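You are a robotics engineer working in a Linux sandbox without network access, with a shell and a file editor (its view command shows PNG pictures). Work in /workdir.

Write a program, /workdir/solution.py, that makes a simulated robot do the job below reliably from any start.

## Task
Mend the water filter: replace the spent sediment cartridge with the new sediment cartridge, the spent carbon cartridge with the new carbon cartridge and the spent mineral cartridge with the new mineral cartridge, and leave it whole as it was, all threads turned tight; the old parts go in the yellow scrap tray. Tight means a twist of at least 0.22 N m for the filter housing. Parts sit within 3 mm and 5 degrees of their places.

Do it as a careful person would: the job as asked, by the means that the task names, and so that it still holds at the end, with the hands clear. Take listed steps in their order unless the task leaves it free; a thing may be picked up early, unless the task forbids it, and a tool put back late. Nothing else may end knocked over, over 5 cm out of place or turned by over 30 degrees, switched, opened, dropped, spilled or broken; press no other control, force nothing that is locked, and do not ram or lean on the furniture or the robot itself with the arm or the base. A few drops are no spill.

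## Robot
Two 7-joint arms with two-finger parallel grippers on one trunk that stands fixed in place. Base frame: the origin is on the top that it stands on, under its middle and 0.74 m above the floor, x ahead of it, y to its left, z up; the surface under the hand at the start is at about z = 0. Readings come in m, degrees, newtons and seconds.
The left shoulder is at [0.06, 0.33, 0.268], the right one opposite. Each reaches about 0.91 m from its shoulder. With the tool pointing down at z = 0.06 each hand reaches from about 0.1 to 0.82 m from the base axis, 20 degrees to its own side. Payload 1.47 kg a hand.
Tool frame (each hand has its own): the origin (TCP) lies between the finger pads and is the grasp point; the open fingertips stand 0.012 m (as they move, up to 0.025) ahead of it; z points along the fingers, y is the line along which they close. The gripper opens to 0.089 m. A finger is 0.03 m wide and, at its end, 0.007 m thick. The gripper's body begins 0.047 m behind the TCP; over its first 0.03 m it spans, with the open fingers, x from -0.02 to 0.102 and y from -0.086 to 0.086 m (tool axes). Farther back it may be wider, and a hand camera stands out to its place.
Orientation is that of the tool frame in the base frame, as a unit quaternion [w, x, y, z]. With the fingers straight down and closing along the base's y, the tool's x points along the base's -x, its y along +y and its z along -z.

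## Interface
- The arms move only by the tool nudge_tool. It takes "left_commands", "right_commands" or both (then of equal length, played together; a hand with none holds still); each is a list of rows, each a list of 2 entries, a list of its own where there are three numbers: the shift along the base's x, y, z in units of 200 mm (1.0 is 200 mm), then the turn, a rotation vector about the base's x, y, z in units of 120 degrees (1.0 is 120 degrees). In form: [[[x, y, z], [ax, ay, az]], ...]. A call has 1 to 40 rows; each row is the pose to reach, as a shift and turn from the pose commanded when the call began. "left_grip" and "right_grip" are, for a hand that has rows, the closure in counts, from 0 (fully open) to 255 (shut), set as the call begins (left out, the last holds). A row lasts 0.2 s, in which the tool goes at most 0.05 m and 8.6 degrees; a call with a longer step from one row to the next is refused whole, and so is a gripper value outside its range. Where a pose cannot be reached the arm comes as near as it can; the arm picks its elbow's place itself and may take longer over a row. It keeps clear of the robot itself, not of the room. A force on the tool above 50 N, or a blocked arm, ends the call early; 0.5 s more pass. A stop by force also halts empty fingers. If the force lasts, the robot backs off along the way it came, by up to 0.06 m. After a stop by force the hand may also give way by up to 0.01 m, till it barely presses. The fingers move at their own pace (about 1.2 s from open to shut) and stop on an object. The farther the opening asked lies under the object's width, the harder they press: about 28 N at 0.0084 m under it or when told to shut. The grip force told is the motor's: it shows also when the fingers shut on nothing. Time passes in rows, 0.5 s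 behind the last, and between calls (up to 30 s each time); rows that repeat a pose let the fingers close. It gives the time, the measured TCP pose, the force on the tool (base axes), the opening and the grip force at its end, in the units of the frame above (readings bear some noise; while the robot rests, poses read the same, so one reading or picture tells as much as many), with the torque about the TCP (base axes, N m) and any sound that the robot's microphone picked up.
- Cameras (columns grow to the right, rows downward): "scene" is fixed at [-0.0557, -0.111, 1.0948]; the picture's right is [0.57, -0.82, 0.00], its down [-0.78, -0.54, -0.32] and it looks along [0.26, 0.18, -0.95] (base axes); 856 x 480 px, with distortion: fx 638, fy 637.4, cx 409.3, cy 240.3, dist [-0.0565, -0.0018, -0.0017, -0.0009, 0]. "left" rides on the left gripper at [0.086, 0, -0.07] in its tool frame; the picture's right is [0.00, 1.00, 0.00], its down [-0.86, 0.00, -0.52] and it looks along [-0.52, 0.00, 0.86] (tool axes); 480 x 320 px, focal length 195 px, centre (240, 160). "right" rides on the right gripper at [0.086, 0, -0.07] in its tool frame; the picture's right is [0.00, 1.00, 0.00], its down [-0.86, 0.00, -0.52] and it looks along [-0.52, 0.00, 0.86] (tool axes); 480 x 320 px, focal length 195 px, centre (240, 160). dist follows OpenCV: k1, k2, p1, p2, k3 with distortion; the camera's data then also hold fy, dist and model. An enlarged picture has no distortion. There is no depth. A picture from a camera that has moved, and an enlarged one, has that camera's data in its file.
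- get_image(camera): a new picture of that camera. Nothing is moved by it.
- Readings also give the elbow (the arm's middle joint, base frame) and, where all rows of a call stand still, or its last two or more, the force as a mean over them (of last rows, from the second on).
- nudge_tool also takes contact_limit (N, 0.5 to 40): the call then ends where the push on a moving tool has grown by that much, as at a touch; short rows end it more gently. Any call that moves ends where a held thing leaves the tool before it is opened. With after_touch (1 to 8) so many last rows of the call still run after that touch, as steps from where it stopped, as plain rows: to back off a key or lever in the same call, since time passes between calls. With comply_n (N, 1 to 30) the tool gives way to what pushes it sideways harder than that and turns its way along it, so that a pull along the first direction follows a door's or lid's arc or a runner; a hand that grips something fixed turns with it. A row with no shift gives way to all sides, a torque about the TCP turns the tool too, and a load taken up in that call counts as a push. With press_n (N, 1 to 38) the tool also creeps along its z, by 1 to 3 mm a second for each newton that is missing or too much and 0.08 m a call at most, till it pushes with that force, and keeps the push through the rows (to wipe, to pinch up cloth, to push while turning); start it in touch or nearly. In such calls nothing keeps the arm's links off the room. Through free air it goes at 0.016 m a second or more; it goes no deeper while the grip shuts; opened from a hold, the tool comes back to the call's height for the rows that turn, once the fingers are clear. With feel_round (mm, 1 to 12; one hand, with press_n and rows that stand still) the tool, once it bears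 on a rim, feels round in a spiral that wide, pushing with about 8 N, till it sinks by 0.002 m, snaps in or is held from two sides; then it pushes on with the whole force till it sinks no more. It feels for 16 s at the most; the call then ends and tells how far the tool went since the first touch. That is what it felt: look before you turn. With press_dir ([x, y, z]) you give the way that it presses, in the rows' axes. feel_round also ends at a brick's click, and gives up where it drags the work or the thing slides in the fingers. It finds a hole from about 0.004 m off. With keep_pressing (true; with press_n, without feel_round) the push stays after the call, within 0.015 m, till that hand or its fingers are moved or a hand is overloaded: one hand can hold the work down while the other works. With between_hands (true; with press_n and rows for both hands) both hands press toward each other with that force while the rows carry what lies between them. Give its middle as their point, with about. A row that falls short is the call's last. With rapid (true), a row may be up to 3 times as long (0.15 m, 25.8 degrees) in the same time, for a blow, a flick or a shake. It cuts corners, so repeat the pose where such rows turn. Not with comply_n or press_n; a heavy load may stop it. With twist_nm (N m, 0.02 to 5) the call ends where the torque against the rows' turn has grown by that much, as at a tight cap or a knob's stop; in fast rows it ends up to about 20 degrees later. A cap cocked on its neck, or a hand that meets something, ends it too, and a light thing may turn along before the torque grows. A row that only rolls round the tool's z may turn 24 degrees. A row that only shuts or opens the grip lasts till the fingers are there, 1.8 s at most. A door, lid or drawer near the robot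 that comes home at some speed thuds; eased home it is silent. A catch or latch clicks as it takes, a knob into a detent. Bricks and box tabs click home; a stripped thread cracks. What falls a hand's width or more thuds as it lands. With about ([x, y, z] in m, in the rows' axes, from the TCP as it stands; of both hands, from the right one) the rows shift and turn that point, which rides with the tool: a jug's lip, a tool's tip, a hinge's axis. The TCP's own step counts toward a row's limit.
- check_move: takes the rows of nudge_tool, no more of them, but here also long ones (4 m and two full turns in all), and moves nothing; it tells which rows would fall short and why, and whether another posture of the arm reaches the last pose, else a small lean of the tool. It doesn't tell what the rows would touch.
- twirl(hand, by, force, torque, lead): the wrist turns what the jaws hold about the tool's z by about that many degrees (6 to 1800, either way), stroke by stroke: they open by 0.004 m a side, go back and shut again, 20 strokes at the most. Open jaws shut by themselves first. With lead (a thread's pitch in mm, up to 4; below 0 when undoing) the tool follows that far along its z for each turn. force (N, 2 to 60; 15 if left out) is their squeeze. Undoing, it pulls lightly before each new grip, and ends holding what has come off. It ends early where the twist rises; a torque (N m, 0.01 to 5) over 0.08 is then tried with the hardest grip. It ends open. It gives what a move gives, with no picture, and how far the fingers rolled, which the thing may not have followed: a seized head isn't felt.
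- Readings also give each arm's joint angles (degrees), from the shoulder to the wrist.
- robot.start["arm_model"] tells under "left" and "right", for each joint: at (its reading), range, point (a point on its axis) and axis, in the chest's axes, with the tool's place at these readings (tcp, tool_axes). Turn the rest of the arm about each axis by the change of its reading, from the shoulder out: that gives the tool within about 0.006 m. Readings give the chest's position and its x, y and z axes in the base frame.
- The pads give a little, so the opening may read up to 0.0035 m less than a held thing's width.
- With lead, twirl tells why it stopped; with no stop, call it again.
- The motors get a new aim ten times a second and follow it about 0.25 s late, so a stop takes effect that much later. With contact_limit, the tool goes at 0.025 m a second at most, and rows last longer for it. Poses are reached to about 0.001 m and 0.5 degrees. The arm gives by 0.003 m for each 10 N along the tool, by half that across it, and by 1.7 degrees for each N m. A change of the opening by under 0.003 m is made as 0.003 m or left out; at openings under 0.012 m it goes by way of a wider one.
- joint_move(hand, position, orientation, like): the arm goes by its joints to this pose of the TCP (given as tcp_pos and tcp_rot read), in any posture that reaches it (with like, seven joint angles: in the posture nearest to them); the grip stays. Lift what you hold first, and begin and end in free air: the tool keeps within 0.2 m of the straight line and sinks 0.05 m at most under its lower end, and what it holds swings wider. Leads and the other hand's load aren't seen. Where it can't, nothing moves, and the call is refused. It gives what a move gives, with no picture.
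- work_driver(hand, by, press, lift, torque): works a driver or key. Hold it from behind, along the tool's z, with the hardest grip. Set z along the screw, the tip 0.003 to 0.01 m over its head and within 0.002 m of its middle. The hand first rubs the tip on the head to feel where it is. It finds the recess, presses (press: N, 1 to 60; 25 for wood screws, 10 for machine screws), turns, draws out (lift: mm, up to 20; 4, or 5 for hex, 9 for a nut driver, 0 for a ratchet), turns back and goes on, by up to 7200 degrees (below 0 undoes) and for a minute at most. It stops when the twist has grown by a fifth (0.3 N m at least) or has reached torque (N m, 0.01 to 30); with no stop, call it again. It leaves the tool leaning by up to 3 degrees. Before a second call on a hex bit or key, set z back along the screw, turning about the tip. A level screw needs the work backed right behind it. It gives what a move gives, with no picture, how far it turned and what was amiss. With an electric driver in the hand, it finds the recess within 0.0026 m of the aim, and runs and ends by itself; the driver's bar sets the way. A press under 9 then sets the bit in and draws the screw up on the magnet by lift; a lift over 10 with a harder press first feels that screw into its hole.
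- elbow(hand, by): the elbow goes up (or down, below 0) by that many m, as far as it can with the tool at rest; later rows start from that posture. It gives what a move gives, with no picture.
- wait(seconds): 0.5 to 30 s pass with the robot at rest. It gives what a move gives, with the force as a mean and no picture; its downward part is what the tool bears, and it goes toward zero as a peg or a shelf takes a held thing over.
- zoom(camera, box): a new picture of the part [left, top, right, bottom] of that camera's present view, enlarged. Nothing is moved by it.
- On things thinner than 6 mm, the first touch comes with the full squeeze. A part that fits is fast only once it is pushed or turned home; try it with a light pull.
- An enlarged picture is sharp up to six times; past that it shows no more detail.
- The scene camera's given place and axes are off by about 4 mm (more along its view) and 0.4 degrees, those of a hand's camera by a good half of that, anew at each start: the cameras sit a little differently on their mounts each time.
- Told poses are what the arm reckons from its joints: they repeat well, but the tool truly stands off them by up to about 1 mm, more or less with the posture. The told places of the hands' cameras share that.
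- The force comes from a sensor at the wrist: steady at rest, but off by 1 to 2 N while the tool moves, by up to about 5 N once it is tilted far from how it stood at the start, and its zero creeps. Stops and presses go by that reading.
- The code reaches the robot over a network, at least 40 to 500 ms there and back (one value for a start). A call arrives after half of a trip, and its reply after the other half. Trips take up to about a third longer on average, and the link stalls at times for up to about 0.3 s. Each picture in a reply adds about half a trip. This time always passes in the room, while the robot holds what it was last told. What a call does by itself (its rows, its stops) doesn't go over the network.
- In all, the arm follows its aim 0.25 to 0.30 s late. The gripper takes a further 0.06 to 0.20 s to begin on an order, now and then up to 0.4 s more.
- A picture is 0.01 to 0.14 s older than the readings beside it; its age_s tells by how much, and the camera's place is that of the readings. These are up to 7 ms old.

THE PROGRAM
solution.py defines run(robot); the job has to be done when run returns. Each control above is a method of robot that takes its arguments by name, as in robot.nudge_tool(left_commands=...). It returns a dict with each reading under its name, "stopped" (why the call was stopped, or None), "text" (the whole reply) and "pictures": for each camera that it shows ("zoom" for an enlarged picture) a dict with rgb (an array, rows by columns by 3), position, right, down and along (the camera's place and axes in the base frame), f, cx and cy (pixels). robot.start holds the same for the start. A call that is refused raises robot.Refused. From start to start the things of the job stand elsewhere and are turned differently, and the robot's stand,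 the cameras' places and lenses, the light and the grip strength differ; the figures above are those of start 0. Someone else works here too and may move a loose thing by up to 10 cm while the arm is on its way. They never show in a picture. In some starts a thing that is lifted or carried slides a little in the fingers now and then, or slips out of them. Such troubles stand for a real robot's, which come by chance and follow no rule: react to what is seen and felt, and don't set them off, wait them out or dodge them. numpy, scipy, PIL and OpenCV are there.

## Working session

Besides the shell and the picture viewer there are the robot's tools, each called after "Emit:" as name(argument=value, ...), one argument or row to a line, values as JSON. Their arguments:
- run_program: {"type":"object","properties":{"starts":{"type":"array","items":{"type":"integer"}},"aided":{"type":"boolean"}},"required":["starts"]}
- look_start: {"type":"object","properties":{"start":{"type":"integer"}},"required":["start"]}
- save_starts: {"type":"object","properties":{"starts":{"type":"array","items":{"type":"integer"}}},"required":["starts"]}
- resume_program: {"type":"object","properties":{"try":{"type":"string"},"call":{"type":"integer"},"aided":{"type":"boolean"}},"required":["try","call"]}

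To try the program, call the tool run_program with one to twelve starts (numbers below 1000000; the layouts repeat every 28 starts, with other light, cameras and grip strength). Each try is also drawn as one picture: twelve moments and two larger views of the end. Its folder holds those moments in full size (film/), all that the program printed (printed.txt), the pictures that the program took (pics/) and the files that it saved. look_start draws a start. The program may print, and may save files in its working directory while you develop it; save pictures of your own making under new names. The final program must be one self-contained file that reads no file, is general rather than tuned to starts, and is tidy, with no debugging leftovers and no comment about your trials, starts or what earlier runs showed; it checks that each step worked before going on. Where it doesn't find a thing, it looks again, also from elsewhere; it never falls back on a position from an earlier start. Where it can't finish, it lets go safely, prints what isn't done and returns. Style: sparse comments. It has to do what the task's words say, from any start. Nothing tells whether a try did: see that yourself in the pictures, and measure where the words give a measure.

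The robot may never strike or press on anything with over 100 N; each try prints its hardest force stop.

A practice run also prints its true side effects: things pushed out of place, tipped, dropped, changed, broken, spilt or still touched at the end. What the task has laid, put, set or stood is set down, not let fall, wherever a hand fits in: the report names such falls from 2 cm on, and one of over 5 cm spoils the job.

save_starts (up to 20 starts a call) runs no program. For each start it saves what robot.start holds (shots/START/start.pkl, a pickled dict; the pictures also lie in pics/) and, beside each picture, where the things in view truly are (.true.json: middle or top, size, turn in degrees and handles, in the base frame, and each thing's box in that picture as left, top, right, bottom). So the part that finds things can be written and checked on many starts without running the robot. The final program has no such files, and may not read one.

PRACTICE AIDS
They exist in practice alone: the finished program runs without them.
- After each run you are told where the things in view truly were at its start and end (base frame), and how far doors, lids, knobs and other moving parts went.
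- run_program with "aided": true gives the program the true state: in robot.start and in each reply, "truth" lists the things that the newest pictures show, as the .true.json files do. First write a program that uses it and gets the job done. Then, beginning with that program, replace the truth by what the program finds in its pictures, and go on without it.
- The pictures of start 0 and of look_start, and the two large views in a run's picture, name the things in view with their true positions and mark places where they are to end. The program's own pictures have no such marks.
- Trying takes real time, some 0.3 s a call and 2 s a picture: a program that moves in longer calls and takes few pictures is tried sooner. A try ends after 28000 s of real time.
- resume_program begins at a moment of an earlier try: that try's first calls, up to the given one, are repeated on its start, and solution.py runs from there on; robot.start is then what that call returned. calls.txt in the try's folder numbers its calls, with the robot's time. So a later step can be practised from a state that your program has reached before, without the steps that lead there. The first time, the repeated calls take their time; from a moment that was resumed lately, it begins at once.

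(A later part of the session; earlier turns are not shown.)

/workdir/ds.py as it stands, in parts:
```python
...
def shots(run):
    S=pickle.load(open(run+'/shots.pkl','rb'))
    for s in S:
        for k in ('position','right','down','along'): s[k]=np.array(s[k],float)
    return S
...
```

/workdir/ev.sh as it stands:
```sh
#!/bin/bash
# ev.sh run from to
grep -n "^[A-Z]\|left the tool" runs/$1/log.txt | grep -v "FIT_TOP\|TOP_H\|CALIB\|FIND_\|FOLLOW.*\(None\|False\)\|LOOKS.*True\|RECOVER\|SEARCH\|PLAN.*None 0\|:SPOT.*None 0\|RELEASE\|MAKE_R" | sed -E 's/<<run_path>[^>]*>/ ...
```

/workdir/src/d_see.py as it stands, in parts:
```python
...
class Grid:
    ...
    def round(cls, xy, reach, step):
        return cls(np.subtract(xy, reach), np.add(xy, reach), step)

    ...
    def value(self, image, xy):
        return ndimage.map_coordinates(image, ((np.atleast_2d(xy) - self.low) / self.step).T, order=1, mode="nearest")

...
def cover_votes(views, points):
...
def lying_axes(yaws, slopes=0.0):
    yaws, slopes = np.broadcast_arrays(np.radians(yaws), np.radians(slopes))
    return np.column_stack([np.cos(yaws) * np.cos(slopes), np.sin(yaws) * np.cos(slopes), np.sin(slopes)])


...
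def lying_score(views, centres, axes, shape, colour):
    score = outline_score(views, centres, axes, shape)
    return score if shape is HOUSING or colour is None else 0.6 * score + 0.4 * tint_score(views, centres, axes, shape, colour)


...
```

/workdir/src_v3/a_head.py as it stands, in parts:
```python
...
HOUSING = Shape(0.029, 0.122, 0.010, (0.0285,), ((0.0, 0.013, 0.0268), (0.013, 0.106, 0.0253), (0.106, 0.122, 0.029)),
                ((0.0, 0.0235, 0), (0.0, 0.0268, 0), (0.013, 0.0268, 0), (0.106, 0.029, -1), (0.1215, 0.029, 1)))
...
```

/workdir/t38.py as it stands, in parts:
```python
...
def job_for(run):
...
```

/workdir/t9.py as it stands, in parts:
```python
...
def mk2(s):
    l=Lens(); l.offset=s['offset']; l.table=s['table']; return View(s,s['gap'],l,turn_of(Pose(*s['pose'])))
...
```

Emit:
run_program(
  starts=[150,151,152,153,154,155,156,157,158,159,160,161],
)

```text
start 150: the program ran to its end; ended at 638 s after 363 calls; force stops 0; side effects: none; picture: runs/025_start150/film.png
truly, at the start (base frame, m): new sediment cartridge middle [0.38, 0.195, 0.05], turned -42.0 degrees; new carbon cartridge middle [0.15, 0.209, 0.05], turned 64.0 degrees; new mineral cartridge middle [0.159, -0.097, 0.05], turned -97.0 degrees; filter housing middle [0.32, 0.08, 0.091], turned -90.0 degrees; filter housing middle [0.32, -0.02, 0.091], turned -90.0 degrees; filter housing middle [0.32, -0.12, 0.091], turned -90.0 degrees; spent sediment cartridge middle [0.32, 0.08, 0.08], turned -90.0 degrees; spent carbon cartridge middle [0.32, -0.02, 0.08], turned -90.0 degrees; spent mineral cartridge middle [0.32, -0.12, 0.08], turned -90.0 degrees; yellow scrap tray top [0.296, -0.346, 0.004], turned -93.0 degrees; water filter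 base middle [0.32, -0.04, 0.088], turned -90.0 degrees; water filter leaflet middle [0.622, -0.126, 0.133], turned -94.0 degrees; yellow scrap tray middle [0.296, -0.346, 0.018], turned -93.0 degrees; mill top board middle [0.31, 0.39, 0.017], turned -90.0 degrees
truly, at the end (base frame, m): new sediment cartridge middle [0.321, 0.079, 0.08], turned -63.0 degrees; new carbon cartridge middle [0.319, -0.02, 0.08], turned 60.0 degrees; new mineral cartridge middle [0.32, -0.12, 0.08], turned -90.0 degrees; filter housing middle [0.32, 0.08, 0.091], turned -179.0 degrees; filter housing middle [0.32, -0.02, 0.091], turned -176.0 degrees; filter housing middle [0.32, -0.12, 0.091], turned -178.0 degrees; spent sediment cartridge middle [0.295, -0.376, 0.054], turned -156.0 degrees; spent carbon cartridge middle [0.361, -0.38, 0.054], turned -150.0 degrees; spent mineral cartridge middle [0.365, -0.322, 0.054], turned -68.0 degrees
The filter is mended.
elbow -0.4461 time 637.8

start 151: the program ran to its end; ended at 1106 s after 595 calls; force stops 0; side effects: none; picture: runs/025_start151/film.png
truly, at the start (base frame, m): new sediment cartridge middle [0.143, -0.089, 0.05], turned 10.0 degrees; new carbon cartridge middle [0.211, -0.244, 0.05], turned 169.0 degrees; new mineral cartridge middle [0.331, 0.024, 0.05], turned 171.0 degrees; filter housing middle [0.32, -0.12, 0.091], turned -90.0 degrees; filter housing middle [0.32, -0.22, 0.091], turned -90.0 degrees; filter housing middle [0.32, -0.32, 0.091], turned -90.0 degrees; spent sediment cartridge middle [0.32, -0.12, 0.08], turned -90.0 degrees; spent carbon cartridge middle [0.32, -0.22, 0.08], turned -90.0 degrees; spent mineral cartridge middle [0.32, -0.32, 0.08], turned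 -90.0 degrees; yellow scrap tray middle [0.26, -0.534, 0.018], turned -86.0 degrees; water filter leaflet middle [0.608, -0.264, 0.133], turned -76.0 degrees; water filter base middle [0.32, -0.24, 0.088], turned -90.0 degrees; mill top board middle [0.31, 0.19, 0.017], turned -90.0 degrees
truly, at the end (base frame, m): new sediment cartridge middle [0.32, -0.119, 0.08], turned -23.0 degrees; new carbon cartridge middle [0.319, -0.219, 0.08], turned 178.0 degrees; new mineral cartridge middle [0.32, -0.319, 0.08], turned 166.0 degrees; filter housing middle [0.32, -0.12, 0.091], turned -178.0 degrees; filter housing middle [0.32, -0.22, 0.091], turned -165.0 degrees; filter housing middle [0.519, -0.621, 0.029], turned 91.0 degrees; spent sediment cartridge middle [0.202, -0.563, 0.054], turned 168.0 degrees; spent carbon cartridge middle [0.333, -0.553, 0.054], turned -167.0 degrees; spent mineral cartridge middle [0.267, -0.558, 0.054], turned -156.0 degrees
EVENT 535.1 right slip; Stopped: cannot find the mineral housing
Not done: the mineral housing is not tightened on a new cartridge
elbow -0.5929 time 1105.9

start 152: the program ran to its end; ended at 715 s after 365 calls; force stops 0; side effects: none; picture: runs/025_start152/film.png
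truly, at the start (base frame, m): new sediment cartridge middle [0.122, 0.135, 0.05], turned 32.0 degrees; new carbon cartridge middle [0.279, 0.268, 0.05], turned -158.0 degrees; new mineral cartridge middle [0.497, 0.202, 0.05], turned 135.0 degrees; filter housing middle [0.32, 0.08, 0.091], turned -90.0 degrees; filter housing middle [0.32, -0.02, 0.091], turned -90.0 degrees; filter housing middle [0.32, -0.12, 0.091], turned -90.0 degrees; spent sediment cartridge middle [0.32, 0.08, 0.08], turned -90.0 degrees; spent carbon cartridge middle [0.32, -0.02, 0.08], turned -90.0 degrees; spent mineral cartridge middle [0.32, -0.12, 0.08], turned -90.0 degrees; yellow scrap tray top [0.259, -0.369, 0.004], turned -91.0 degrees; water filter leaflet middle [0.555, -0.067, 0.133], turned -83.0 degrees; water filter base middle [0.32, -0.04, 0.088], turned -90.0 degrees; yellow scrap tray middle [0.259, -0.369, 0.018], turned -91.0 degrees; spindle bridge middle [0.425, 0.42, 0.01], turned -90.0 degrees; mill top board middle [0.31, 0.39, 0.017], turned -90.0 degrees
truly, at the end (base frame, m): new sediment cartridge middle [0.319, 0.079, 0.08], turned 61.0 degrees; new carbon cartridge middle [0.319, -0.021, 0.08], turned -152.0 degrees; new mineral cartridge middle [0.319, -0.119, 0.08], turned 105.0 degrees; filter housing middle [0.32, 0.08, 0.091], turned -178.0 degrees; filter housing middle [0.32, -0.02, 0.091], turned -176.0 degrees; filter housing middle [0.32, -0.12, 0.091], turned -167.0 degrees; spent sediment cartridge middle [0.322, -0.401, 0.054], turned -160.0 degrees; spent carbon cartridge middle [0.324, -0.343, 0.054], turned -69.0 degrees; spent mineral cartridge middle [0.258, -0.342, 0.054], turned -147.0 degrees; yellow scrap tray top [0.259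, -0.369, 0.004], turned -91.0 degrees
The filter is mended.
elbow -0.4502 time 715.2

start 153: the program ran to its end; ended at 659 s after 359 calls; force stops 0; side effects: none; picture: runs/025_start153/film.png
truly, at the start (base frame, m): new sediment cartridge middle [0.26, 0.373, 0.05], turned -95.0 degrees; new carbon cartridge middle [0.159, 0.13, 0.05], turned 28.0 degrees; new mineral cartridge middle [0.443, 0.351, 0.05], turned 164.0 degrees; filter housing middle [0.27, 0.23, 0.091], turned -90.0 degrees; filter housing middle [0.27, 0.13, 0.091], turned -90.0 degrees; filter housing middle [0.27, 0.03, 0.091], turned -90.0 degrees; spent sediment cartridge middle [0.27, 0.23, 0.08], turned -90.0 degrees; spent carbon cartridge middle [0.27, 0.13, 0.08], turned -90.0 degrees; spent mineral cartridge middle [0.27, 0.03, 0.08], turned -90.0 degrees; yellow scrap tray top [0.255, -0.174, 0.004], turned -100.0 degrees; water filter leaflet middle [0.548, 0.038, 0.133], turned -86.0 degrees; spindle bridge middle [0.375, 0.57, 0.01], turned -90.0 degrees; mill top board middle [0.26, 0.54, 0.017], turned -90.0 degrees; mill back wall middle [0.24, 0.645, 0.031], turned 0.0 degrees; grounds drawer middle [0.383, 0.71, 0.028], turned -90.0 degrees; water filter base middle [0.27, 0.11, 0.088], turned -90.0 degrees
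truly, at the end (base frame, m): new sediment cartridge middle [0.27, 0.229, 0.08], turned -149.0 degrees; new carbon cartridge middle [0.269, 0.13, 0.08], turned 48.0 degrees; new mineral cartridge middle [0.269, 0.031, 0.08], turned -138.0 degrees; filter housing middle [0.269, 0.23, 0.091], turned 160.0 degrees; filter housing middle [0.269, 0.13, 0.091], turned -178.0 degrees; filter housing middle [0.27, 0.03, 0.091], turned 167.0 degrees; spent sediment cartridge middle [0.324, -0.16, 0.054], turned -111.0 degrees; spent carbon cartridge middle [0.26, -0.148, 0.054], turned -83.0 degrees; spent mineral cartridge middle [0.312, -0.215, 0.054], turned 111.0 degrees; yellow scrap tray top [0.255, -0.174, 0.004], turned -100.0 degrees
The filter is mended.
elbow -0.3342 time 658.6

start 154: the program ran to its end; ended at 596 s after 356 calls; force stops 0; side effects: none; picture: runs/025_start154/film.png
truly, at the start (base frame, m): new sediment cartridge middle [0.446, 0.224, 0.05], turned 33.0 degrees; new carbon cartridge middle [0.202, 0.162, 0.05], turned 62.0 degrees; new mineral cartridge middle [0.401, 0.358, 0.05], turned 91.0 degrees; filter housing middle [0.32, 0.23, 0.091], turned -90.0 degrees; filter housing middle [0.32, 0.13, 0.091], turned -90.0 degrees; filter housing middle [0.32, 0.03, 0.091], turned -90.0 degrees; spent sediment cartridge middle [0.32, 0.23, 0.08], turned -90.0 degrees; spent carbon cartridge middle [0.32, 0.13, 0.08], turned -90.0 degrees; spent mineral cartridge middle [0.32, 0.03, 0.08], turned -90.0 degrees; yellow scrap tray top [0.272, -0.196, 0.004], turned -79.0 degrees; water filter leaflet middle [0.635, 0.079, 0.133], turned -84.0 degrees; water filter base middle [0.32, 0.11, 0.088], turned -90.0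 degrees; mill top board middle [0.31, 0.54, 0.017], turned -90.0 degrees; spindle bridge middle [0.425, 0.57, 0.01], turned -90.0 degrees; mill back wall middle [0.29, 0.645, 0.031], turned 0.0 degrees; yellow scrap tray middle [0.272, -0.196, 0.018], turned -79.0 degrees
truly, at the end (base frame, m): new sediment cartridge middle [0.321, 0.23, 0.08], turned 42.0 degrees; new carbon cartridge middle [0.32, 0.13, 0.08], turned 73.0 degrees; new mineral cartridge middle [0.32, 0.03, 0.08], turned 142.0 degrees; filter housing middle [0.32, 0.23, 0.091], turned 168.0 degrees; filter housing middle [0.32, 0.13, 0.091], turned -177.0 degrees; filter housing middle [0.32, 0.03, 0.091], turned 164.0 degrees; spent sediment cartridge middle [0.331, -0.157, 0.054], turned -116.0 degrees; spent carbon cartridge middle [0.342, -0.214, 0.054], turned -115.0 degrees; spent mineral cartridge middle [0.266, -0.17, 0.054], turned -152.0 degrees; yellow scrap tray top [0.272, -0.196, 0.004], turned -79.0 degrees
The filter is mended.
elbow -0.3348 time 595.5

start 155: the program ran to its end; ended at 744 s after 358 calls; force stops 0; side effects: none; picture: runs/025_start155/film.png
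truly, at the start (base frame, m): new sediment cartridge middle [0.414, 0.092, 0.05], turned -165.0 degrees; new carbon cartridge middle [0.203, 0.3, 0.05], turned -86.0 degrees; new mineral cartridge middle [0.201, 0.138, 0.05], turned -150.0 degrees; filter housing middle [0.32, 0.18, 0.091], turned -90.0 degrees; filter housing middle [0.32, 0.08, 0.091], turned -90.0 degrees; filter housing middle [0.32, -0.02, 0.091], turned -90.0 degrees; spent sediment cartridge middle [0.32, 0.18, 0.08], turned -90.0 degrees; spent carbon cartridge middle [0.32, 0.08, 0.08], turned -90.0 degrees; spent mineral cartridge middle [0.32, -0.02, 0.08], turned -90.0 degrees; yellow scrap tray top [0.299, -0.241, 0.004], turned -106.0 degrees; water filter base middle [0.32, 0.06, 0.088], turned -90.0 degrees; water filter leaflet middle [0.591, 0.113, 0.133], turned -80.0 degrees; yellow scrap tray middle [0.299, -0.241, 0.018], turned -106.0 degrees
truly, at the end (base frame, m): new sediment cartridge middle [0.321, 0.18, 0.08], turned -177.0 degrees; new carbon cartridge middle [0.321, 0.08, 0.08], turned -28.0 degrees; new mineral cartridge middle [0.32, -0.02, 0.08], turned 14.0 degrees; filter housing middle [0.32, 0.18, 0.091], turned 167.0 degrees; filter housing middle [0.32, 0.08, 0.091], turned -180.0 degrees; filter housing middle [0.32, -0.02, 0.091], turned -179.0 degrees; spent sediment cartridge middle [0.371, -0.232, 0.054], turned -106.0 degrees; spent carbon cartridge middle [0.354, -0.288, 0.054], turned -79.0 degrees; spent mineral cartridge middle [0.307, -0.213, 0.054], turned 168.0 degrees; yellow scrap tray top [0.299, -0.241, 0.004], turned -106.0 degrees
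The filter is mended.
elbow -0.3521 time 744.0

start 156: the program ran to its end; ended at 607 s after 364 calls; force stops 0; side effects: none; picture: runs/025_start156/film.png
truly, at the start (base frame, m): new sediment cartridge middle [0.317, 0.167, 0.05], turned 20.0 degrees; new carbon cartridge middle [0.115, -0.012, 0.05], turned -93.0 degrees; new mineral cartridge middle [0.549, 0.09, 0.05], turned -178.0 degrees; filter housing middle [0.32, -0.02, 0.091], turned -90.0 degrees; filter housing middle [0.32, -0.12, 0.091], turned -90.0 degrees; filter housing middle [0.32, -0.22, 0.091], turned -90.0 degrees; spent sediment cartridge middle [0.32, -0.02, 0.08], turned -90.0 degrees; spent carbon cartridge middle [0.32, -0.12, 0.08], turned -90.0 degrees; spent mineral cartridge middle [0.32, -0.22, 0.08], turned -90.0 degrees; yellow scrap tray top [0.25, -0.443, 0.004], turned -104.0 degrees; water filter base middle [0.32, -0.14, 0.088], turned -90.0 degrees; water filter leaflet middle [0.613, -0.198, 0.133], turned -87.0 degrees; yellow scrap tray middle [0.25, -0.443, 0.018], turned -104.0 degrees; mill top board middle [0.31, 0.29, 0.017], turned -90.0 degrees
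truly, at the end (base frame, m): new sediment cartridge middle [0.32, -0.02, 0.08], turned 28.0 degrees; new carbon cartridge middle [0.319, -0.119, 0.08], turned -59.0 degrees; new mineral cartridge middle [0.319, -0.219, 0.08], turned 180.0 degrees; filter housing middle [0.32, -0.02, 0.091], turned 164.0 degrees; filter housing middle [0.32, -0.12, 0.091], turned 167.0 degrees; filter housing middle [0.32, -0.22, 0.091], turned -154.0 degrees; spent sediment cartridge middle [0.305, -0.492, 0.054], turned -175.0 degrees; spent carbon cartridge middle [0.319, -0.436, 0.054], turned 134.0 degrees; spent mineral cartridge middle [0.255, -0.421, 0.054], turned -169.0 degrees; yellow scrap tray top [0.25, -0.443, 0.004], turned -104.0 degrees
The filter is mended.
elbow -0.5051 time 607.2

start 157: the program ran to its end; ended at 917 s after 443 calls; force stops 0; side effects: none; picture: runs/025_start157/film.png
truly, at the start (base frame, m): new sediment cartridge middle [0.429, 0.021, 0.05], turned -91.0 degrees; new carbon cartridge middle [0.248, 0.184, 0.05], turned -10.0 degrees; new mineral cartridge middle [0.171, -0.04, 0.05], turned -134.0 degrees; filter housing middle [0.32, 0.08, 0.091], turned -90.0 degrees; filter housing middle [0.32, -0.02, 0.091], turned -90.0 degrees; filter housing middle [0.32, -0.12, 0.091], turned -90.0 degrees; spent sediment cartridge middle [0.32, 0.08, 0.08], turned -90.0 degrees; spent carbon cartridge middle [0.32, -0.02, 0.08], turned -90.0 degrees; spent mineral cartridge middle [0.32, -0.12, 0.08], turned -90.0 degrees; yellow scrap tray top [0.405, -0.336, 0.004], turned -97.0 degrees; water filter leaflet middle [0.587, 0.058, 0.133], turned -90.0 degrees; yellow scrap tray middle [0.405, -0.336, 0.018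], turned -97.0 degrees; water filter base middle [0.32, -0.04, 0.088], turned -90.0 degrees; mill top board middle [0.31, 0.39, 0.017], turned -90.0 degrees
truly, at the end (base frame, m): new sediment cartridge middle [0.321, 0.079, 0.08], turned -89.0 degrees; new carbon cartridge middle [0.32, -0.02, 0.08], turned -41.0 degrees; new mineral cartridge middle [0.32, -0.121, 0.08], turned -149.0 degrees; filter housing middle [0.32, 0.08, 0.091], turned 180.0 degrees; filter housing middle [0.32, -0.02, 0.091], turned 29.0 degrees; filter housing middle [0.32, -0.12, 0.091], turned 179.0 degrees; spent sediment cartridge middle [0.34, -0.359, 0.054], turned -150.0 degrees; spent carbon cartridge middle [0.406, -0.367, 0.054], turned -147.0 degrees; spent mineral cartridge middle [0.472, -0.374, 0.054], turned -150.0 degrees; yellow scrap tray top [0.405, -0.336, 0.004], turned -97.0 degrees
EVENT 441.7 left slip; The filter is mended.
elbow -0.517 time 916.4

start 158: the program ran to its end; ended at 690 s after 361 calls; force stops 0; side effects: none; picture: runs/025_start158/film.png
truly, at the start (base frame, m): new sediment cartridge middle [0.157, -0.062, 0.05], turned -62.0 degrees; new carbon cartridge middle [0.105, 0.166, 0.05], turned 86.0 degrees; new mineral cartridge middle [0.375, 0.253, 0.05], turned -53.0 degrees; filter housing middle [0.32, 0.08, 0.091], turned -90.0 degrees; filter housing middle [0.32, -0.02, 0.091], turned -90.0 degrees; filter housing middle [0.32, -0.12, 0.091], turned -90.0 degrees; spent sediment cartridge middle [0.32, 0.08, 0.08], turned -90.0 degrees; spent carbon cartridge middle [0.32, -0.02, 0.08], turned -90.0 degrees; spent mineral cartridge middle [0.32, -0.12, 0.08], turned -90.0 degrees; yellow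 scrap tray top [0.305, -0.347, 0.004], turned -112.0 degrees; water filter base middle [0.32, -0.04, 0.088], turned -90.0 degrees; water filter leaflet middle [0.568, -0.021, 0.133], turned -86.0 degrees; yellow scrap tray middle [0.305, -0.347, 0.018], turned -112.0 degrees
truly, at the end (base frame, m): new sediment cartridge middle [0.32, 0.079, 0.08], turned -30.0 degrees; new carbon cartridge middle [0.319, -0.02, 0.08], turned 107.0 degrees; new mineral cartridge middle [0.32, -0.119, 0.08], turned 21.0 degrees; filter housing middle [0.32, 0.08, 0.091], turned -179.0 degrees; filter housing middle [0.32, -0.02, 0.091], turned -177.0 degrees; filter housing middle [0.32, -0.12, 0.091], turned -177.0 degrees; spent sediment cartridge middle [0.296, -0.374, 0.054], turned -157.0 degrees; spent carbon cartridge middle [0.359, -0.399, 0.054], turned -154.0 degrees; spent mineral cartridge middle [0.379, -0.344, 0.054], turned -87.0 degrees
The filter is mended.
elbow -0.413 time 689.6

start 159: the program ran to its end; ended at 662 s after 358 calls; force stops 0; side effects: none; picture: runs/025_start159/film.png
truly, at the start (base frame, m): new sediment cartridge middle [0.171, 0.142, 0.05], turned -112.0 degrees; new carbon cartridge middle [0.356, 0.341, 0.05], turned 49.0 degrees; new mineral cartridge middle [0.461, 0.388, 0.05], turned -61.0 degrees; filter housing middle [0.32, 0.18, 0.091], turned -90.0 degrees; filter housing middle [0.32, 0.08, 0.091], turned -90.0 degrees; filter housing middle [0.32, -0.02, 0.091], turned -90.0 degrees; spent sediment cartridge middle [0.32, 0.18, 0.08], turned -90.0 degrees; spent carbon cartridge middle [0.32, 0.08, 0.08], turned -90.0 degrees; spent mineral cartridge middle [0.32, -0.02, 0.08], turned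 -90.0 degrees; yellow scrap tray top [0.304, -0.238, 0.004], turned -102.0 degrees; water filter leaflet middle [0.626, 0.027, 0.133], turned -96.0 degrees; water filter base middle [0.32, 0.06, 0.088], turned -90.0 degrees; yellow scrap tray middle [0.304, -0.238, 0.018], turned -102.0 degrees
truly, at the end (base frame, m): new sediment cartridge middle [0.32, 0.18, 0.08], turned -97.0 degrees; new carbon cartridge middle [0.319, 0.08, 0.08], turned 2.0 degrees; new mineral cartridge middle [0.32, -0.021, 0.08], turned -19.0 degrees; filter housing middle [0.32, 0.18, 0.091], turned 166.0 degrees; filter housing middle [0.32, 0.08, 0.091], turned -179.0 degrees; filter housing middle [0.32, -0.02, 0.091], turned -175.0 degrees; spent sediment cartridge middle [0.377, -0.222, 0.054], turned -105.0 degrees; spent carbon cartridge middle [0.365, -0.28, 0.054], turned -77.0 degrees; spent mineral cartridge middle [0.311, -0.209, 0.054], turned -178.0 degrees; yellow scrap tray top [0.305, -0.238, 0.004], turned -102.0 degrees
The filter is mended.
elbow -0.3488 time 661.6

start 160: the program ran to its end; ended at 801 s after 466 calls; force stops 0; side effects: none; picture: runs/025_start160/film.png
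truly, at the start (base frame, m): new sediment cartridge middle [0.275, 0.34, 0.05], turned 111.0 degrees; new carbon cartridge middle [0.176, 0.115, 0.05], turned 19.0 degrees; new mineral cartridge middle [0.399, 0.361, 0.05], turned 29.0 degrees; filter housing middle [0.32, 0.18, 0.091], turned -90.0 degrees; filter housing middle [0.32, 0.08, 0.091], turned -90.0 degrees; filter housing middle [0.32, -0.02, 0.091], turned -90.0 degrees; spent sediment cartridge middle [0.32, 0.18, 0.08], turned -90.0 degrees; spent carbon cartridge middle [0.32, 0.08, 0.08], turned -90.0 degrees; spent mineral cartridge middle [0.32, -0.02, 0.08], turned -90.0 degrees; yellow scrap tray top [0.281, -0.272, 0.004], turned -69.0 degrees; water filter base middle [0.32, 0.06, 0.088], turned -90.0 degrees; spindle bridge middle [0.425, 0.52, 0.01], turned -90.0 degrees; mill top board middle [0.31, 0.49, 0.017], turned -90.0 degrees; water filter leaflet middle [0.648, 0.105, 0.133], turned -86.0 degrees; yellow scrap tray middle [0.281, -0.272, 0.018], turned -69.0 degrees; mill back wall middle [0.29, 0.595, 0.031], turned 0.0 degrees
truly, at the end (base frame, m): new sediment cartridge middle [0.32, 0.181, 0.08], turned 63.0 degrees; new carbon cartridge middle [0.319, 0.08, 0.08], turned 36.0 degrees; new mineral cartridge middle [0.319, -0.019, 0.08], turned 76.0 degrees; filter housing middle [0.32, 0.18, 0.091], turned 166.0 degrees; filter housing middle [0.32, 0.08, 0.091], turned 150.0 degrees; filter housing middle [0.32, -0.02, 0.091], turned -179.0 degrees; spent sediment cartridge middle [0.331, -0.222, 0.054], turned -108.0 degrees; spent carbon cartridge middle [0.352, -0.274, 0.054], turned 150.0 degrees; spent mineral cartridge middle [0.29, -0.299, 0.054], turned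 -119.0 degrees; yellow scrap tray top [0.281, -0.272, 0.004], turned -69.0 degrees
EVENT 263.5 left slip; The filter is mended.
elbow -0.3549 time 800.9

start 161: the program ran to its end; ended at 700 s after 359 calls; force stops 0; side effects: none; picture: runs/025_start161/film.png
truly, at the start (base frame, m): new sediment cartridge middle [0.154, 0.115, 0.05], turned -74.0 degrees; new carbon cartridge middle [0.36, 0.366, 0.05], turned 59.0 degrees; new mineral cartridge middle [0.168, 0.258, 0.05], turned 7.0 degrees; filter housing middle [0.32, 0.18, 0.091], turned -90.0 degrees; filter housing middle [0.32, 0.08, 0.091], turned -90.0 degrees; filter housing middle [0.32, -0.02, 0.091], turned -90.0 degrees; spent sediment cartridge middle [0.32, 0.18, 0.08], turned -90.0 degrees; spent carbon cartridge middle [0.32, 0.08, 0.08], turned -90.0 degrees; spent mineral cartridge middle [0.32, -0.02, 0.08], turned -90.0 degrees; yellow scrap tray top [0.325, -0.228, 0.004], turned -89.0 degrees; water filter base middle [0.32, 0.06, 0.088], turned -90.0 degrees; water filter leaflet middle [0.63, 0.008, 0.133], turned -89.0 degrees; yellow scrap tray middle [0.325, -0.228, 0.018], turned -89.0 degrees
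truly, at the end (base frame, m): new sediment cartridge middle [0.32, 0.179, 0.08], turned -53.0 degrees; new carbon cartridge middle [0.32, 0.079, 0.08], turned 54.0 degrees; new mineral cartridge middle [0.32, -0.02, 0.08], turned 107.0 degrees; filter housing middle [0.32, 0.18, 0.091], turned 165.0 degrees; filter housing middle [0.32, 0.08, 0.091], turned -178.0 degrees; filter housing middle [0.32, -0.02, 0.091], turned -180.0 degrees; spent sediment cartridge middle [0.391, -0.198, 0.054], turned -103.0 degrees; spent carbon cartridge middle [0.327, -0.258, 0.054], turned -132.0 degrees; spent mineral cartridge middle [0.26, -0.259, 0.054], turned -166.0 degrees; yellow scrap tray top [0.325, -0.228, 0.004], turned -89.0 degrees
The filter is mended.
elbow -0.3369 time 700.3
```

```bash
cd /workdir; ./ev.sh 025_start151 0 9999 210 | sed -n '/left the tool/,$p' | head -40; echo; ./ev.sh 025_start157 0 9999 170 | sed -n '/left the tool/,$p' | head -24
```

```text
454: 535.1 r n=11 p=[0.459, -0.439, 0.212] F=[0.0, -0.2, -0.4] Tz=0.0 g=0.024 el=-0.333 q=[-13 -9 -2 130 0 60 1] stopped in row 6 (right hand): the held thing left the tool; the commanded pose is now the measur
464:MOVE_SEATS ({0: array([ 0.3190846, -0.1217394]), 1: array([ 0.3190846, -0.2197394])},0.007) -> None
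475:CANDIDATES ((View,View,View,View),[ 0.459 -0.439 ],<mineral housing [ 0.459 -0.439 ] 0.000 None>) -> ((0.767,[ 0.507 -0.487],0,[ 0.680 -0.728 -0.076]))
484:STUDY (<mineral housing [ 0.459 -0.439 ] 0.000 None>,[ 0.507 -0.487],0,[ 0.680 -0.728 -0.076]) -> ([ 0.511 -0.487],0,[ 0.682 -0.731 0. ])
492:MOVE_SEATS ({0: array([ 0.3204755, -0.1193685]), 1: array([ 0.3206406, -0.2196425])},0.002) -> None
496:PLAN (<mineral housing [ 0.511 -0.487] 0.000 [ 0.68 -0.73 0. ]>) -> (right,([ 0.487 -0.462 0.030],-226.989,22),(112,0.027,0.001))
500:FEEL_DOWN (([ 0.487 -0.462 0.030],-226.989,22),5) -> 0.000
509:FEEL_DOWN (([ 0.554 -0.62 0.012],-360,22),4) -> 0.018
510:SET_DOWN (right,<mineral housing [ 0.511 -0.487] 0.000 [ 0.68 -0.73 0. ]>,([ 0.554 -0.62 0.030],-360,22),(table,[ 0.52 -0.62],0,0.027)) -> True
523:MOVE_SEATS ({0: array([ 0.3190846, -0.1217394]), 1: array([ 0.3190846, -0.2197394])},0.007) -> None
534:CANDIDATES ((View,View,View,View),[ 0.52 -0.62],<mineral housing [ 0.52 -0.62] 0.000 [-1. 0. 0.]>) -> ()
542:CANDIDATES ([ 0.42 -0.63],<mineral housing [ 0.52 -0.62] 0.000 [-1. 0. 0.]>) -> ()
550:CANDIDATES ([ 0.42 -0.41],<mineral housing [ 0.52 -0.62] 0.000 [-1. 0. 0.]>) -> ((0.501,[ 0.320 -0.503 ],0.015,[-0.982 0.185 0.031]),(0.437,[ 0.250 -0.491],0.002,[0.949 0.042 0.311]))
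559:STUDY (<mineral housing [ 0.52 -0.62] 0.000 [-1. 0. 0.]>,[ 0.320 -0.503 ],0.015,[-0.982 0.185 0.031]) -> None
568:STUDY (<mineral housing [ 0.52 -0.62] 0.000 [-1. 0. 0.]>,[ 0.250 -0.491],0.002,[0.949 0.042 0.311]) -> None
576:CANDIDATES ([ 0.2 -0.63],<mineral housing [ 0.52 -0.62] 0.000 [-1. 0. 0.]>) -> ()
584:CANDIDATES ([ 0.2 -0.41],<mineral housing [ 0.52 -0.62] 0.000 [-1. 0. 0.]>) -> ()
592:CANDIDATES ([ 0.42 -0.19],<mineral housing [ 0.52 -0.62] 0.000 [-1. 0. 0.]>) -> ((0.716,[ 0.355 -0.440],0.039,[-0.092 -0.641 -0.761]),(0.451,[ 0.594 -0. ],0.011,[-0.231 0.972 -0.002]),(0.449,[0.645 0.011],0
601:STUDY (<mineral housing [ 0.52 -0.62] 0.000 [-1. 0. 0.]>,[ 0.355 -0.440],0.039,[-0.092 -0.641 -0.761]) -> None
612:STUDY (<mineral housing [ 0.52 -0.62] 0.000 [-1. 0. 0.]>,[ 0.594 -0. ],0.011,[-0.231 0.972 -0.002]) -> None
614:REFUSED joint_move left [0.549 0.153 0.28 ] [20. 8. -0. 98. 0. 73. -0.] it found no way there; nothing moved
624:STUDY (<mineral housing [ 0.52 -0.62] 0.000 [-1. 0. 0.]>,[0.645 0.011],0.016,[-0.236 0.971 0.008 ]) -> None
632:CANDIDATES ([ 0.2 -0.19],<mineral housing [ 0.52 -0.62] 0.000 [-1. 0. 0.]>) -> ()
640:CANDIDATES ([0.42 0.03],<mineral housing [ 0.52 -0.62] 0.000 [-1. 0. 0.]>) -> ()
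649:CANDIDATES ([0.2 0.03],<mineral housing [ 0.52 -0.62] 0.000 [-1. 0. 0.]>) -> ()
657:CANDIDATES ([0.42 0.25],<mineral housing [ 0.52 -0.62] 0.000 [-1. 0. 0.]>) -> ((0.603,[0.340 0.383],0.030,[-0.998 0.042 -0.025]),(0.504,[0.627 0.367 ],0.001,[ 1.606e-01 9.870e-01 -9.000e-04]),(0.460,[0.298 
666:STUDY (<mineral housing [ 0.52 -0.62] 0.000 [-1. 0. 0.]>,[0.340 0.383],0.030,[-0.998 0.042 -0.025]) -> None
675:STUDY (<mineral housing [ 0.52 -0.62] 0.000 [-1. 0. 0.]>,[0.627 0.367 ],0.001,[ 1.606e-01 9.870e-01 -9.000e-04]) -> None
684:STUDY (<mineral housing [ 0.52 -0.62] 0.000 [-1. 0. 0.]>,[0.298 0.421 ],0.001,[-0.121 0.990 0.068]) -> None
692:CANDIDATES ([0.2 0.25],<mineral housing [ 0.52 -0.62] 0.000 [-1. 0. 0.]>) -> ()
700:CANDIDATES ([0.42 0.47],<mineral housing [ 0.52 -0.62] 0.000 [-1. 0. 0.]>) -> ((0.608,[0.431 0.719],0.026,[ 0.129 -0.727 0.673]),(0.536,[0.462 0.316],0.001,[ 0.086 -0.996 0.004]),(0.434,[0.551 0.368],0.009,
709:STUDY (<mineral housing [ 0.52 -0.62] 0.000 [-1. 0. 0.]>,[0.431 0.719],0.026,[ 0.129 -0.727 0.673]) -> None
718:STUDY (<mineral housing [ 0.52 -0.62] 0.000 [-1. 0. 0.]>,[0.462 0.316],0.001,[ 0.086 -0.996 0.004]) -> None
727:STUDY (<mineral housing [ 0.52 -0.62] 0.000 [-1. 0. 0.]>,[0.551 0.368],0.009,[ 0.999 -0.015 -0.020]) -> None
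735:CANDIDATES ([0.2 0.47],<mineral housing [ 0.52 -0.62] 0.000 [-1. 0. 0.]>) -> ((0.616,[0.260 0.352],0.007,[0.230 0.611 0.757]),(0.419,[0.311 0.224],0.027,[0.031 0.699 0.713]),(0.403,[0.336 0.269],0.011,[-0.2
744:STUDY (<mineral housing [ 0.52 -0.62] 0.000 [-1. 0. 0.]>,[0.260 0.352],0.007,[0.230 0.611 0.757]) -> None
753:STUDY (<mineral housing [ 0.52 -0.62] 0.000 [-1. 0. 0.]>,[0.311 0.224],0.027,[0.031 0.699 0.713]) -> None
762:STUDY (<mineral housing [ 0.52 -0.62] 0.000 [-1. 0. 0.]>,[0.336 0.269],0.011,[-0.294 0.776 0.557]) -> None

302: 441.7 l n=0 p=[0.231, 0.017, 0.321] F=[2.5, 2.0, -5.1] Tz=0.03 g=0.022 el=0.386 q=[ 60 -23 1 124 1 80 -1] stopped (left hand): the held thing left the tool; the comm
312:MOVE_SEATS ({0: array([0.3205757, 0.0799193]), 2: array([ 0.3225757, -0.1180807])},0.007) -> None
323:CANDIDATES ((View,View,View,View),[0.231 0.017],<carbon housing [0.231 0.017] 0.000 None>) -> ((0.832,[0.146 0.092],0.005,[-0.671 0.737 -0.066]))
332:STUDY (<carbon housing [0.231 0.017] 0.000 None>,[0.146 0.092],0.005,[-0.671 0.737 -0.066]) -> ([0.142 0.096],0,[-0.655 0.755 0. ])
341:MOVE_SEATS ({0: array([0.3204378, 0.0799851]), 2: array([ 0.3214316, -0.1190121])},0.002) -> None
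344:PLAN (<carbon housing [0.142 0.096] 0.000 [-0.66 0.76 0. ]>) -> (right,([0.164 0.070 0.030],-49.029,-25),(65,0.027,0.001))
348:FEEL_DOWN (([0.164 0.070 0.030],-49.029,-25),5) -> 0.000
357:FEEL_DOWN (([0.398 0.219 0.009 ],-166.723,65),4) -> 0.020
358:SET_DOWN (right,<carbon housing [0.142 0.096] 0.000 [-0.66 0.76 0. ]>,([0.398 0.219 0.027 ],-166.723,65),(table,[0.4 0.22],0,0.017)) -> True
371:MOVE_SEATS ({0: array([0.3225757, 0.0839193]), 2: array([ 0.3205757, -0.1220807])},0.007) -> None
383:CANDIDATES ((View,View,View,View),[0.4 0.22],<carbon housing [0.4 0.22] 0.000 None>) -> ((1.070,[0.4 0.22],0,None))
392:MOVE_SEATS ({0: array([0.3211814, 0.0797353]), 2: array([ 0.3218962, -0.119078 ])},0.002) -> None
395:PLAN (<carbon housing [0.4 0.22] 0.000 None>) -> (left,([0.4 0.22 0.112],162.072,0),(0,0.112,0))
403:FEEL_DOWN (([0.400 0.218 0.112 ],162.072,0),5) -> 0.000
410:FIT_HOLD (([ 0.320 -0.020 0.312 ],126.571,0),(0,0.112,0)) -> (0,0.112,0)
414:FEEL_DOWN (([ 0.320 -0.020 0.14 ],126.571,0),4) -> 0.007
415:SET_DOWN (left,<carbon housing [0.400 0.218] 0.000 None>,([ 0.320 -0.020 0.148 ],126.571,0),(seat,[ 0.320 -0.020],0.036,0)) -> True
429:FEEL_DOWN (([ 0.321 -0.019 0.148 ],251.571,0),5) -> 0.000
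446:SCREW (<carbon housing [ 0.320 -0.02 ] 0.030 None>,[ 0.320 -0.020]) -> None
448:PLAN (<mineral housing [ 0.322 -0.12 ] 0.030 None>) -> (left,([ 0.322 -0.12 0.142],120.208,0),(0,0.112,0))
456:FEEL_DOWN (([ 0.320 -0.120 0.145 ],120.208,0),5) -> 0.000
464:UNSCREW (left,<mineral housing [ 0.320 -0.120] 0.030 None>) -> None
471:FIT_HOLD (([0.14 0.08 0.312],107.744,0),(0,0.112,0)) -> (0,0.112,0)
476:FEEL_DOWN (([0.14 0.08 0.094],107.744,0),4) -> 0.021
```

View /workdir/runs/025_start151/film.png

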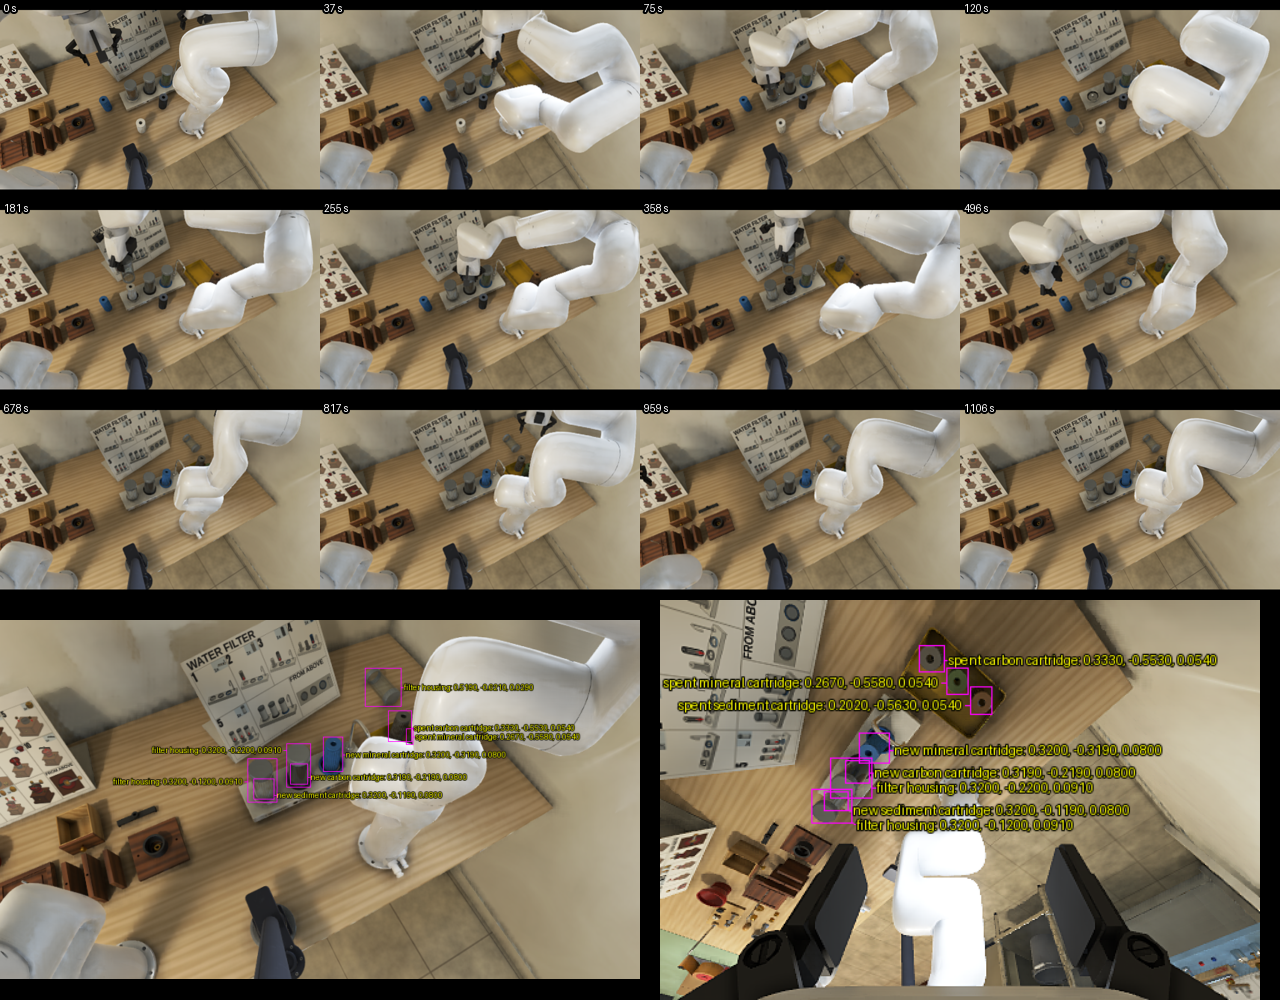

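```bash
cd /workdir && sed -n 429,446p runs/025_start157/log.txt | cut -c1-150 | sed -E 's/ el=.*q=\[[^]]*\]//'; sed -n 514,534p runs/025_start151/log.txt | cut -c1-130| sed -E 's/F=.*q=\[[^]]*\]//'; cat t40.py
```

```text
FEEL_DOWN (([ 0.321  -0.0198  0.148 ],251.5710,0.0000),5.0000) -> 0.0000 0.0s
  648.9 l n=7 p=[0.3206, -0.0197, 0.1479] F=[-2.2, 0.6, 0.0] Tz=0.06 g=0.0576 {'twist_nm': 0.3, 'left_grip': 
  652.0 l n=11 p=[0.3194, -0.0198, 0.1463] F=[-3.4, 0.0, -0.6] Tz=0.07 g=0.0576 {'twist_nm': 0.3, 'le
  656.4 l n=13 p=[0.3211, -0.0202, 0.1483] F=[0.8, 0.0, -1.0] Tz=0.03 g=0.0684 {'left_grip': 60}  
  660.5 l n=13 p=[0.3197, -0.0199, 0.1462] F=[-1.9, -0.7, -0.8] Tz=0.07 g=0.0576 {'twist_nm': 0.3, 'l
  664.2 l n=13 p=[0.3213, -0.0196, 0.1484] F=[0.6, 0.3, -0.7] Tz=0.01 g=0.0684 {'left_grip': 60}  
  667.6 l n=9 p=[0.3198, -0.0208, 0.1467] F=[-1.3, -2.6, -0.9] Tz=0.04 g=0.0576 {'twist_nm': 0.3, 'left_grip
  669.5 l n=5 p=[0.3197, -0.0207, 0.1466] F=[-1.4, -1.0, -0.7] Tz=0.08 g=0.0576 {'left_grip': 255}  
  671.4 l n=5 p=[0.3195, -0.0206, 0.1465] F=[-1.8, -0.7, -1.2] Tz=0.17 g=0.0576 {'left_grip': 255}  
  673.2 l n=4 p=[0.3194, -0.0205, 0.1464] F=[-2.1, -1.3, -0.8] Tz=0.32 g=0.0576 {'left_grip': 255}  
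  675.5 l n=3 p=[0.3193, -0.0204, 0.1464] F=[2.4, -3.1, -5.4] Tz=0.34 g=0.0576 {'left_grip': 255}  
  676.8 l n=2 p=[0.3193, -0.0205, 0.1463] F=[1.3, 1.2, -5.7] Tz=0.44 g=0.0576 {'left_grip': 255}  
  680.0 l n=1 p=[0.3197, -0.0205, 0.1439] F=[0.8, 0.0, -0.7] Tz=0.02 g=0.0792 {'left_grip': 26}  
  681.9 l n=5 p=[0.3195, -0.0213, 0.2302] F=[0.8, 0.2, -0.6] Tz=0.02 g=0.0792   
  shot 70 screw/spot
FIT_TOP ([ 0.321  -0.0198],0.1520,(0.0290,0.1220,0.0100,(0.0285))) -> (0.7168,[ 0.3203 -0.02  ]) 0.0s
SPOT (left,<carbon housing [ 0.3203 -0.02  ] 0.030 None>) -> None 0.0s
SCREW (<carbon housing [ 0.3203 -0.02  ] 0.030 None>,[ 0.3203 -0.0208]) -> None 0.1s
  623.6 r n=1 p=[0.5536, -0.62, 0.1357]  {'right_g
  625.6 r n=7 p=[0.5542, -0.6203, 0.2295]    
  631.4 r n=0 p=[0.3358, -0.212, 0.33]    
  632.5 r n=1 p=[0.3358, -0.212, 0.3299]  {'right_g
  shot 76 recover/views_over
  634.5 r n=6 p=[0.3361, -0.2123, 0.33]  {'right_g
  shot 77 recover/views_over
  636.5 r n=6 p=[0.3359, -0.2115, 0.3298]  {'right_g
  shot 78 recover/views_over
MOVE_SEATS ({0: array([ 0.31970846, -0.12117394]), 1: array([ 0.31970846, -0.21917394])},0.0070) -> None 0.0s
FOLLOW_FILTER ((View,View,View)) -> None 0.1s
  640.9 r n=0 p=[0.4996, -0.6079, 0.3298]   
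  641.6 r n=1 p=[0.4997, -0.6074, 0.3299]  {
  shot 79 recover/views_over
  643.5 r n=6 p=[0.4996, -0.6074, 0.3298]  {'right
  shot 80 recover/views_over
  645.4 r n=6 p=[0.4998, -0.6077, 0.3298]  {'right
  shot 81 recover/views_over
FIND_TRAY (Grid) -> ([ 0.2561 -0.5305],3.6567) 0.1s
FOLLOW_TRAY ((View,View,View)) -> False 0.1s
CANDIDATES ((View,View,View,View),[ 0.52 -0.62],<mineral housing [ 0.52 -0.62] 0.000 [-1.  0.  0.]>) -> () 27.5s
from t9 import *
import sys
ims=[];lab=[]
for spec in sys.argv[1:]:
    r,ks=spec.split(':'); S=shots('runs/'+r)
    for k in ks.split(','): ims.append(S[int(k)]['rgb']); lab.append(r[-3:]+':'+k)
sheet(ims,'pics/a.png',4,360,lab)
```

```bash
cd /workdir && python3 t40.py 025_start151:79,80,81,68 && cat > t48.py <<'E'
from t38 import *
run='runs/025_start151'; S=shots(run); j=job_for(run); V=[mk2(S[i]) for i in range(76,82)]
c=np.array([0.519,-0.621,0.029]); ax=lying_axes([181.,1.])
print('gap',j.map.value(j.clutter_gap,c[:2]),'bare',cover_votes(V,c[None,None])[:,0,0], cover_votes(V[3:],c[None,None])[:,0,0])
print('score',lying_score(V,np.array([c,c]),ax,HOUSING,None),lying_score(V[3:],np.array([c,c]),ax,HOUSING,None),lying_score(j.views,np.array([c,c]),ax,HOUSING,None))
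for dx in (-.05,-.03,-.015,0,.015,.03,.05): print([round(float(cover_votes(V,(c+[dx,dy,0])[None,None])[0,0,0]),2) for dy in (-.02,-.01,0,.01,.02)])
E
python3 t48.py
```

```text
gap [0.12008742] bare [0.986282 0.      ] [0.98907786 0.        ]
score [0.3474815  0.33789612] [0.35630585 0.34858466] [-0.00892279  0.00743898]
[0.0, 0.0, 0.0, 0.0, 0.0]
[0.74, 0.05, 0.31, 0.68, 0.62]
[0.56, 0.73, 0.99, 0.99, 0.89]
[0.99, 0.98, 0.99, 0.99, 0.98]
[0.68, 0.96, 0.95, 0.95, 0.7]
[0.96, 0.66, 0.66, 0.9, 0.95]
[0.0, 0.0, 0.0, 0.0, 0.0]
```

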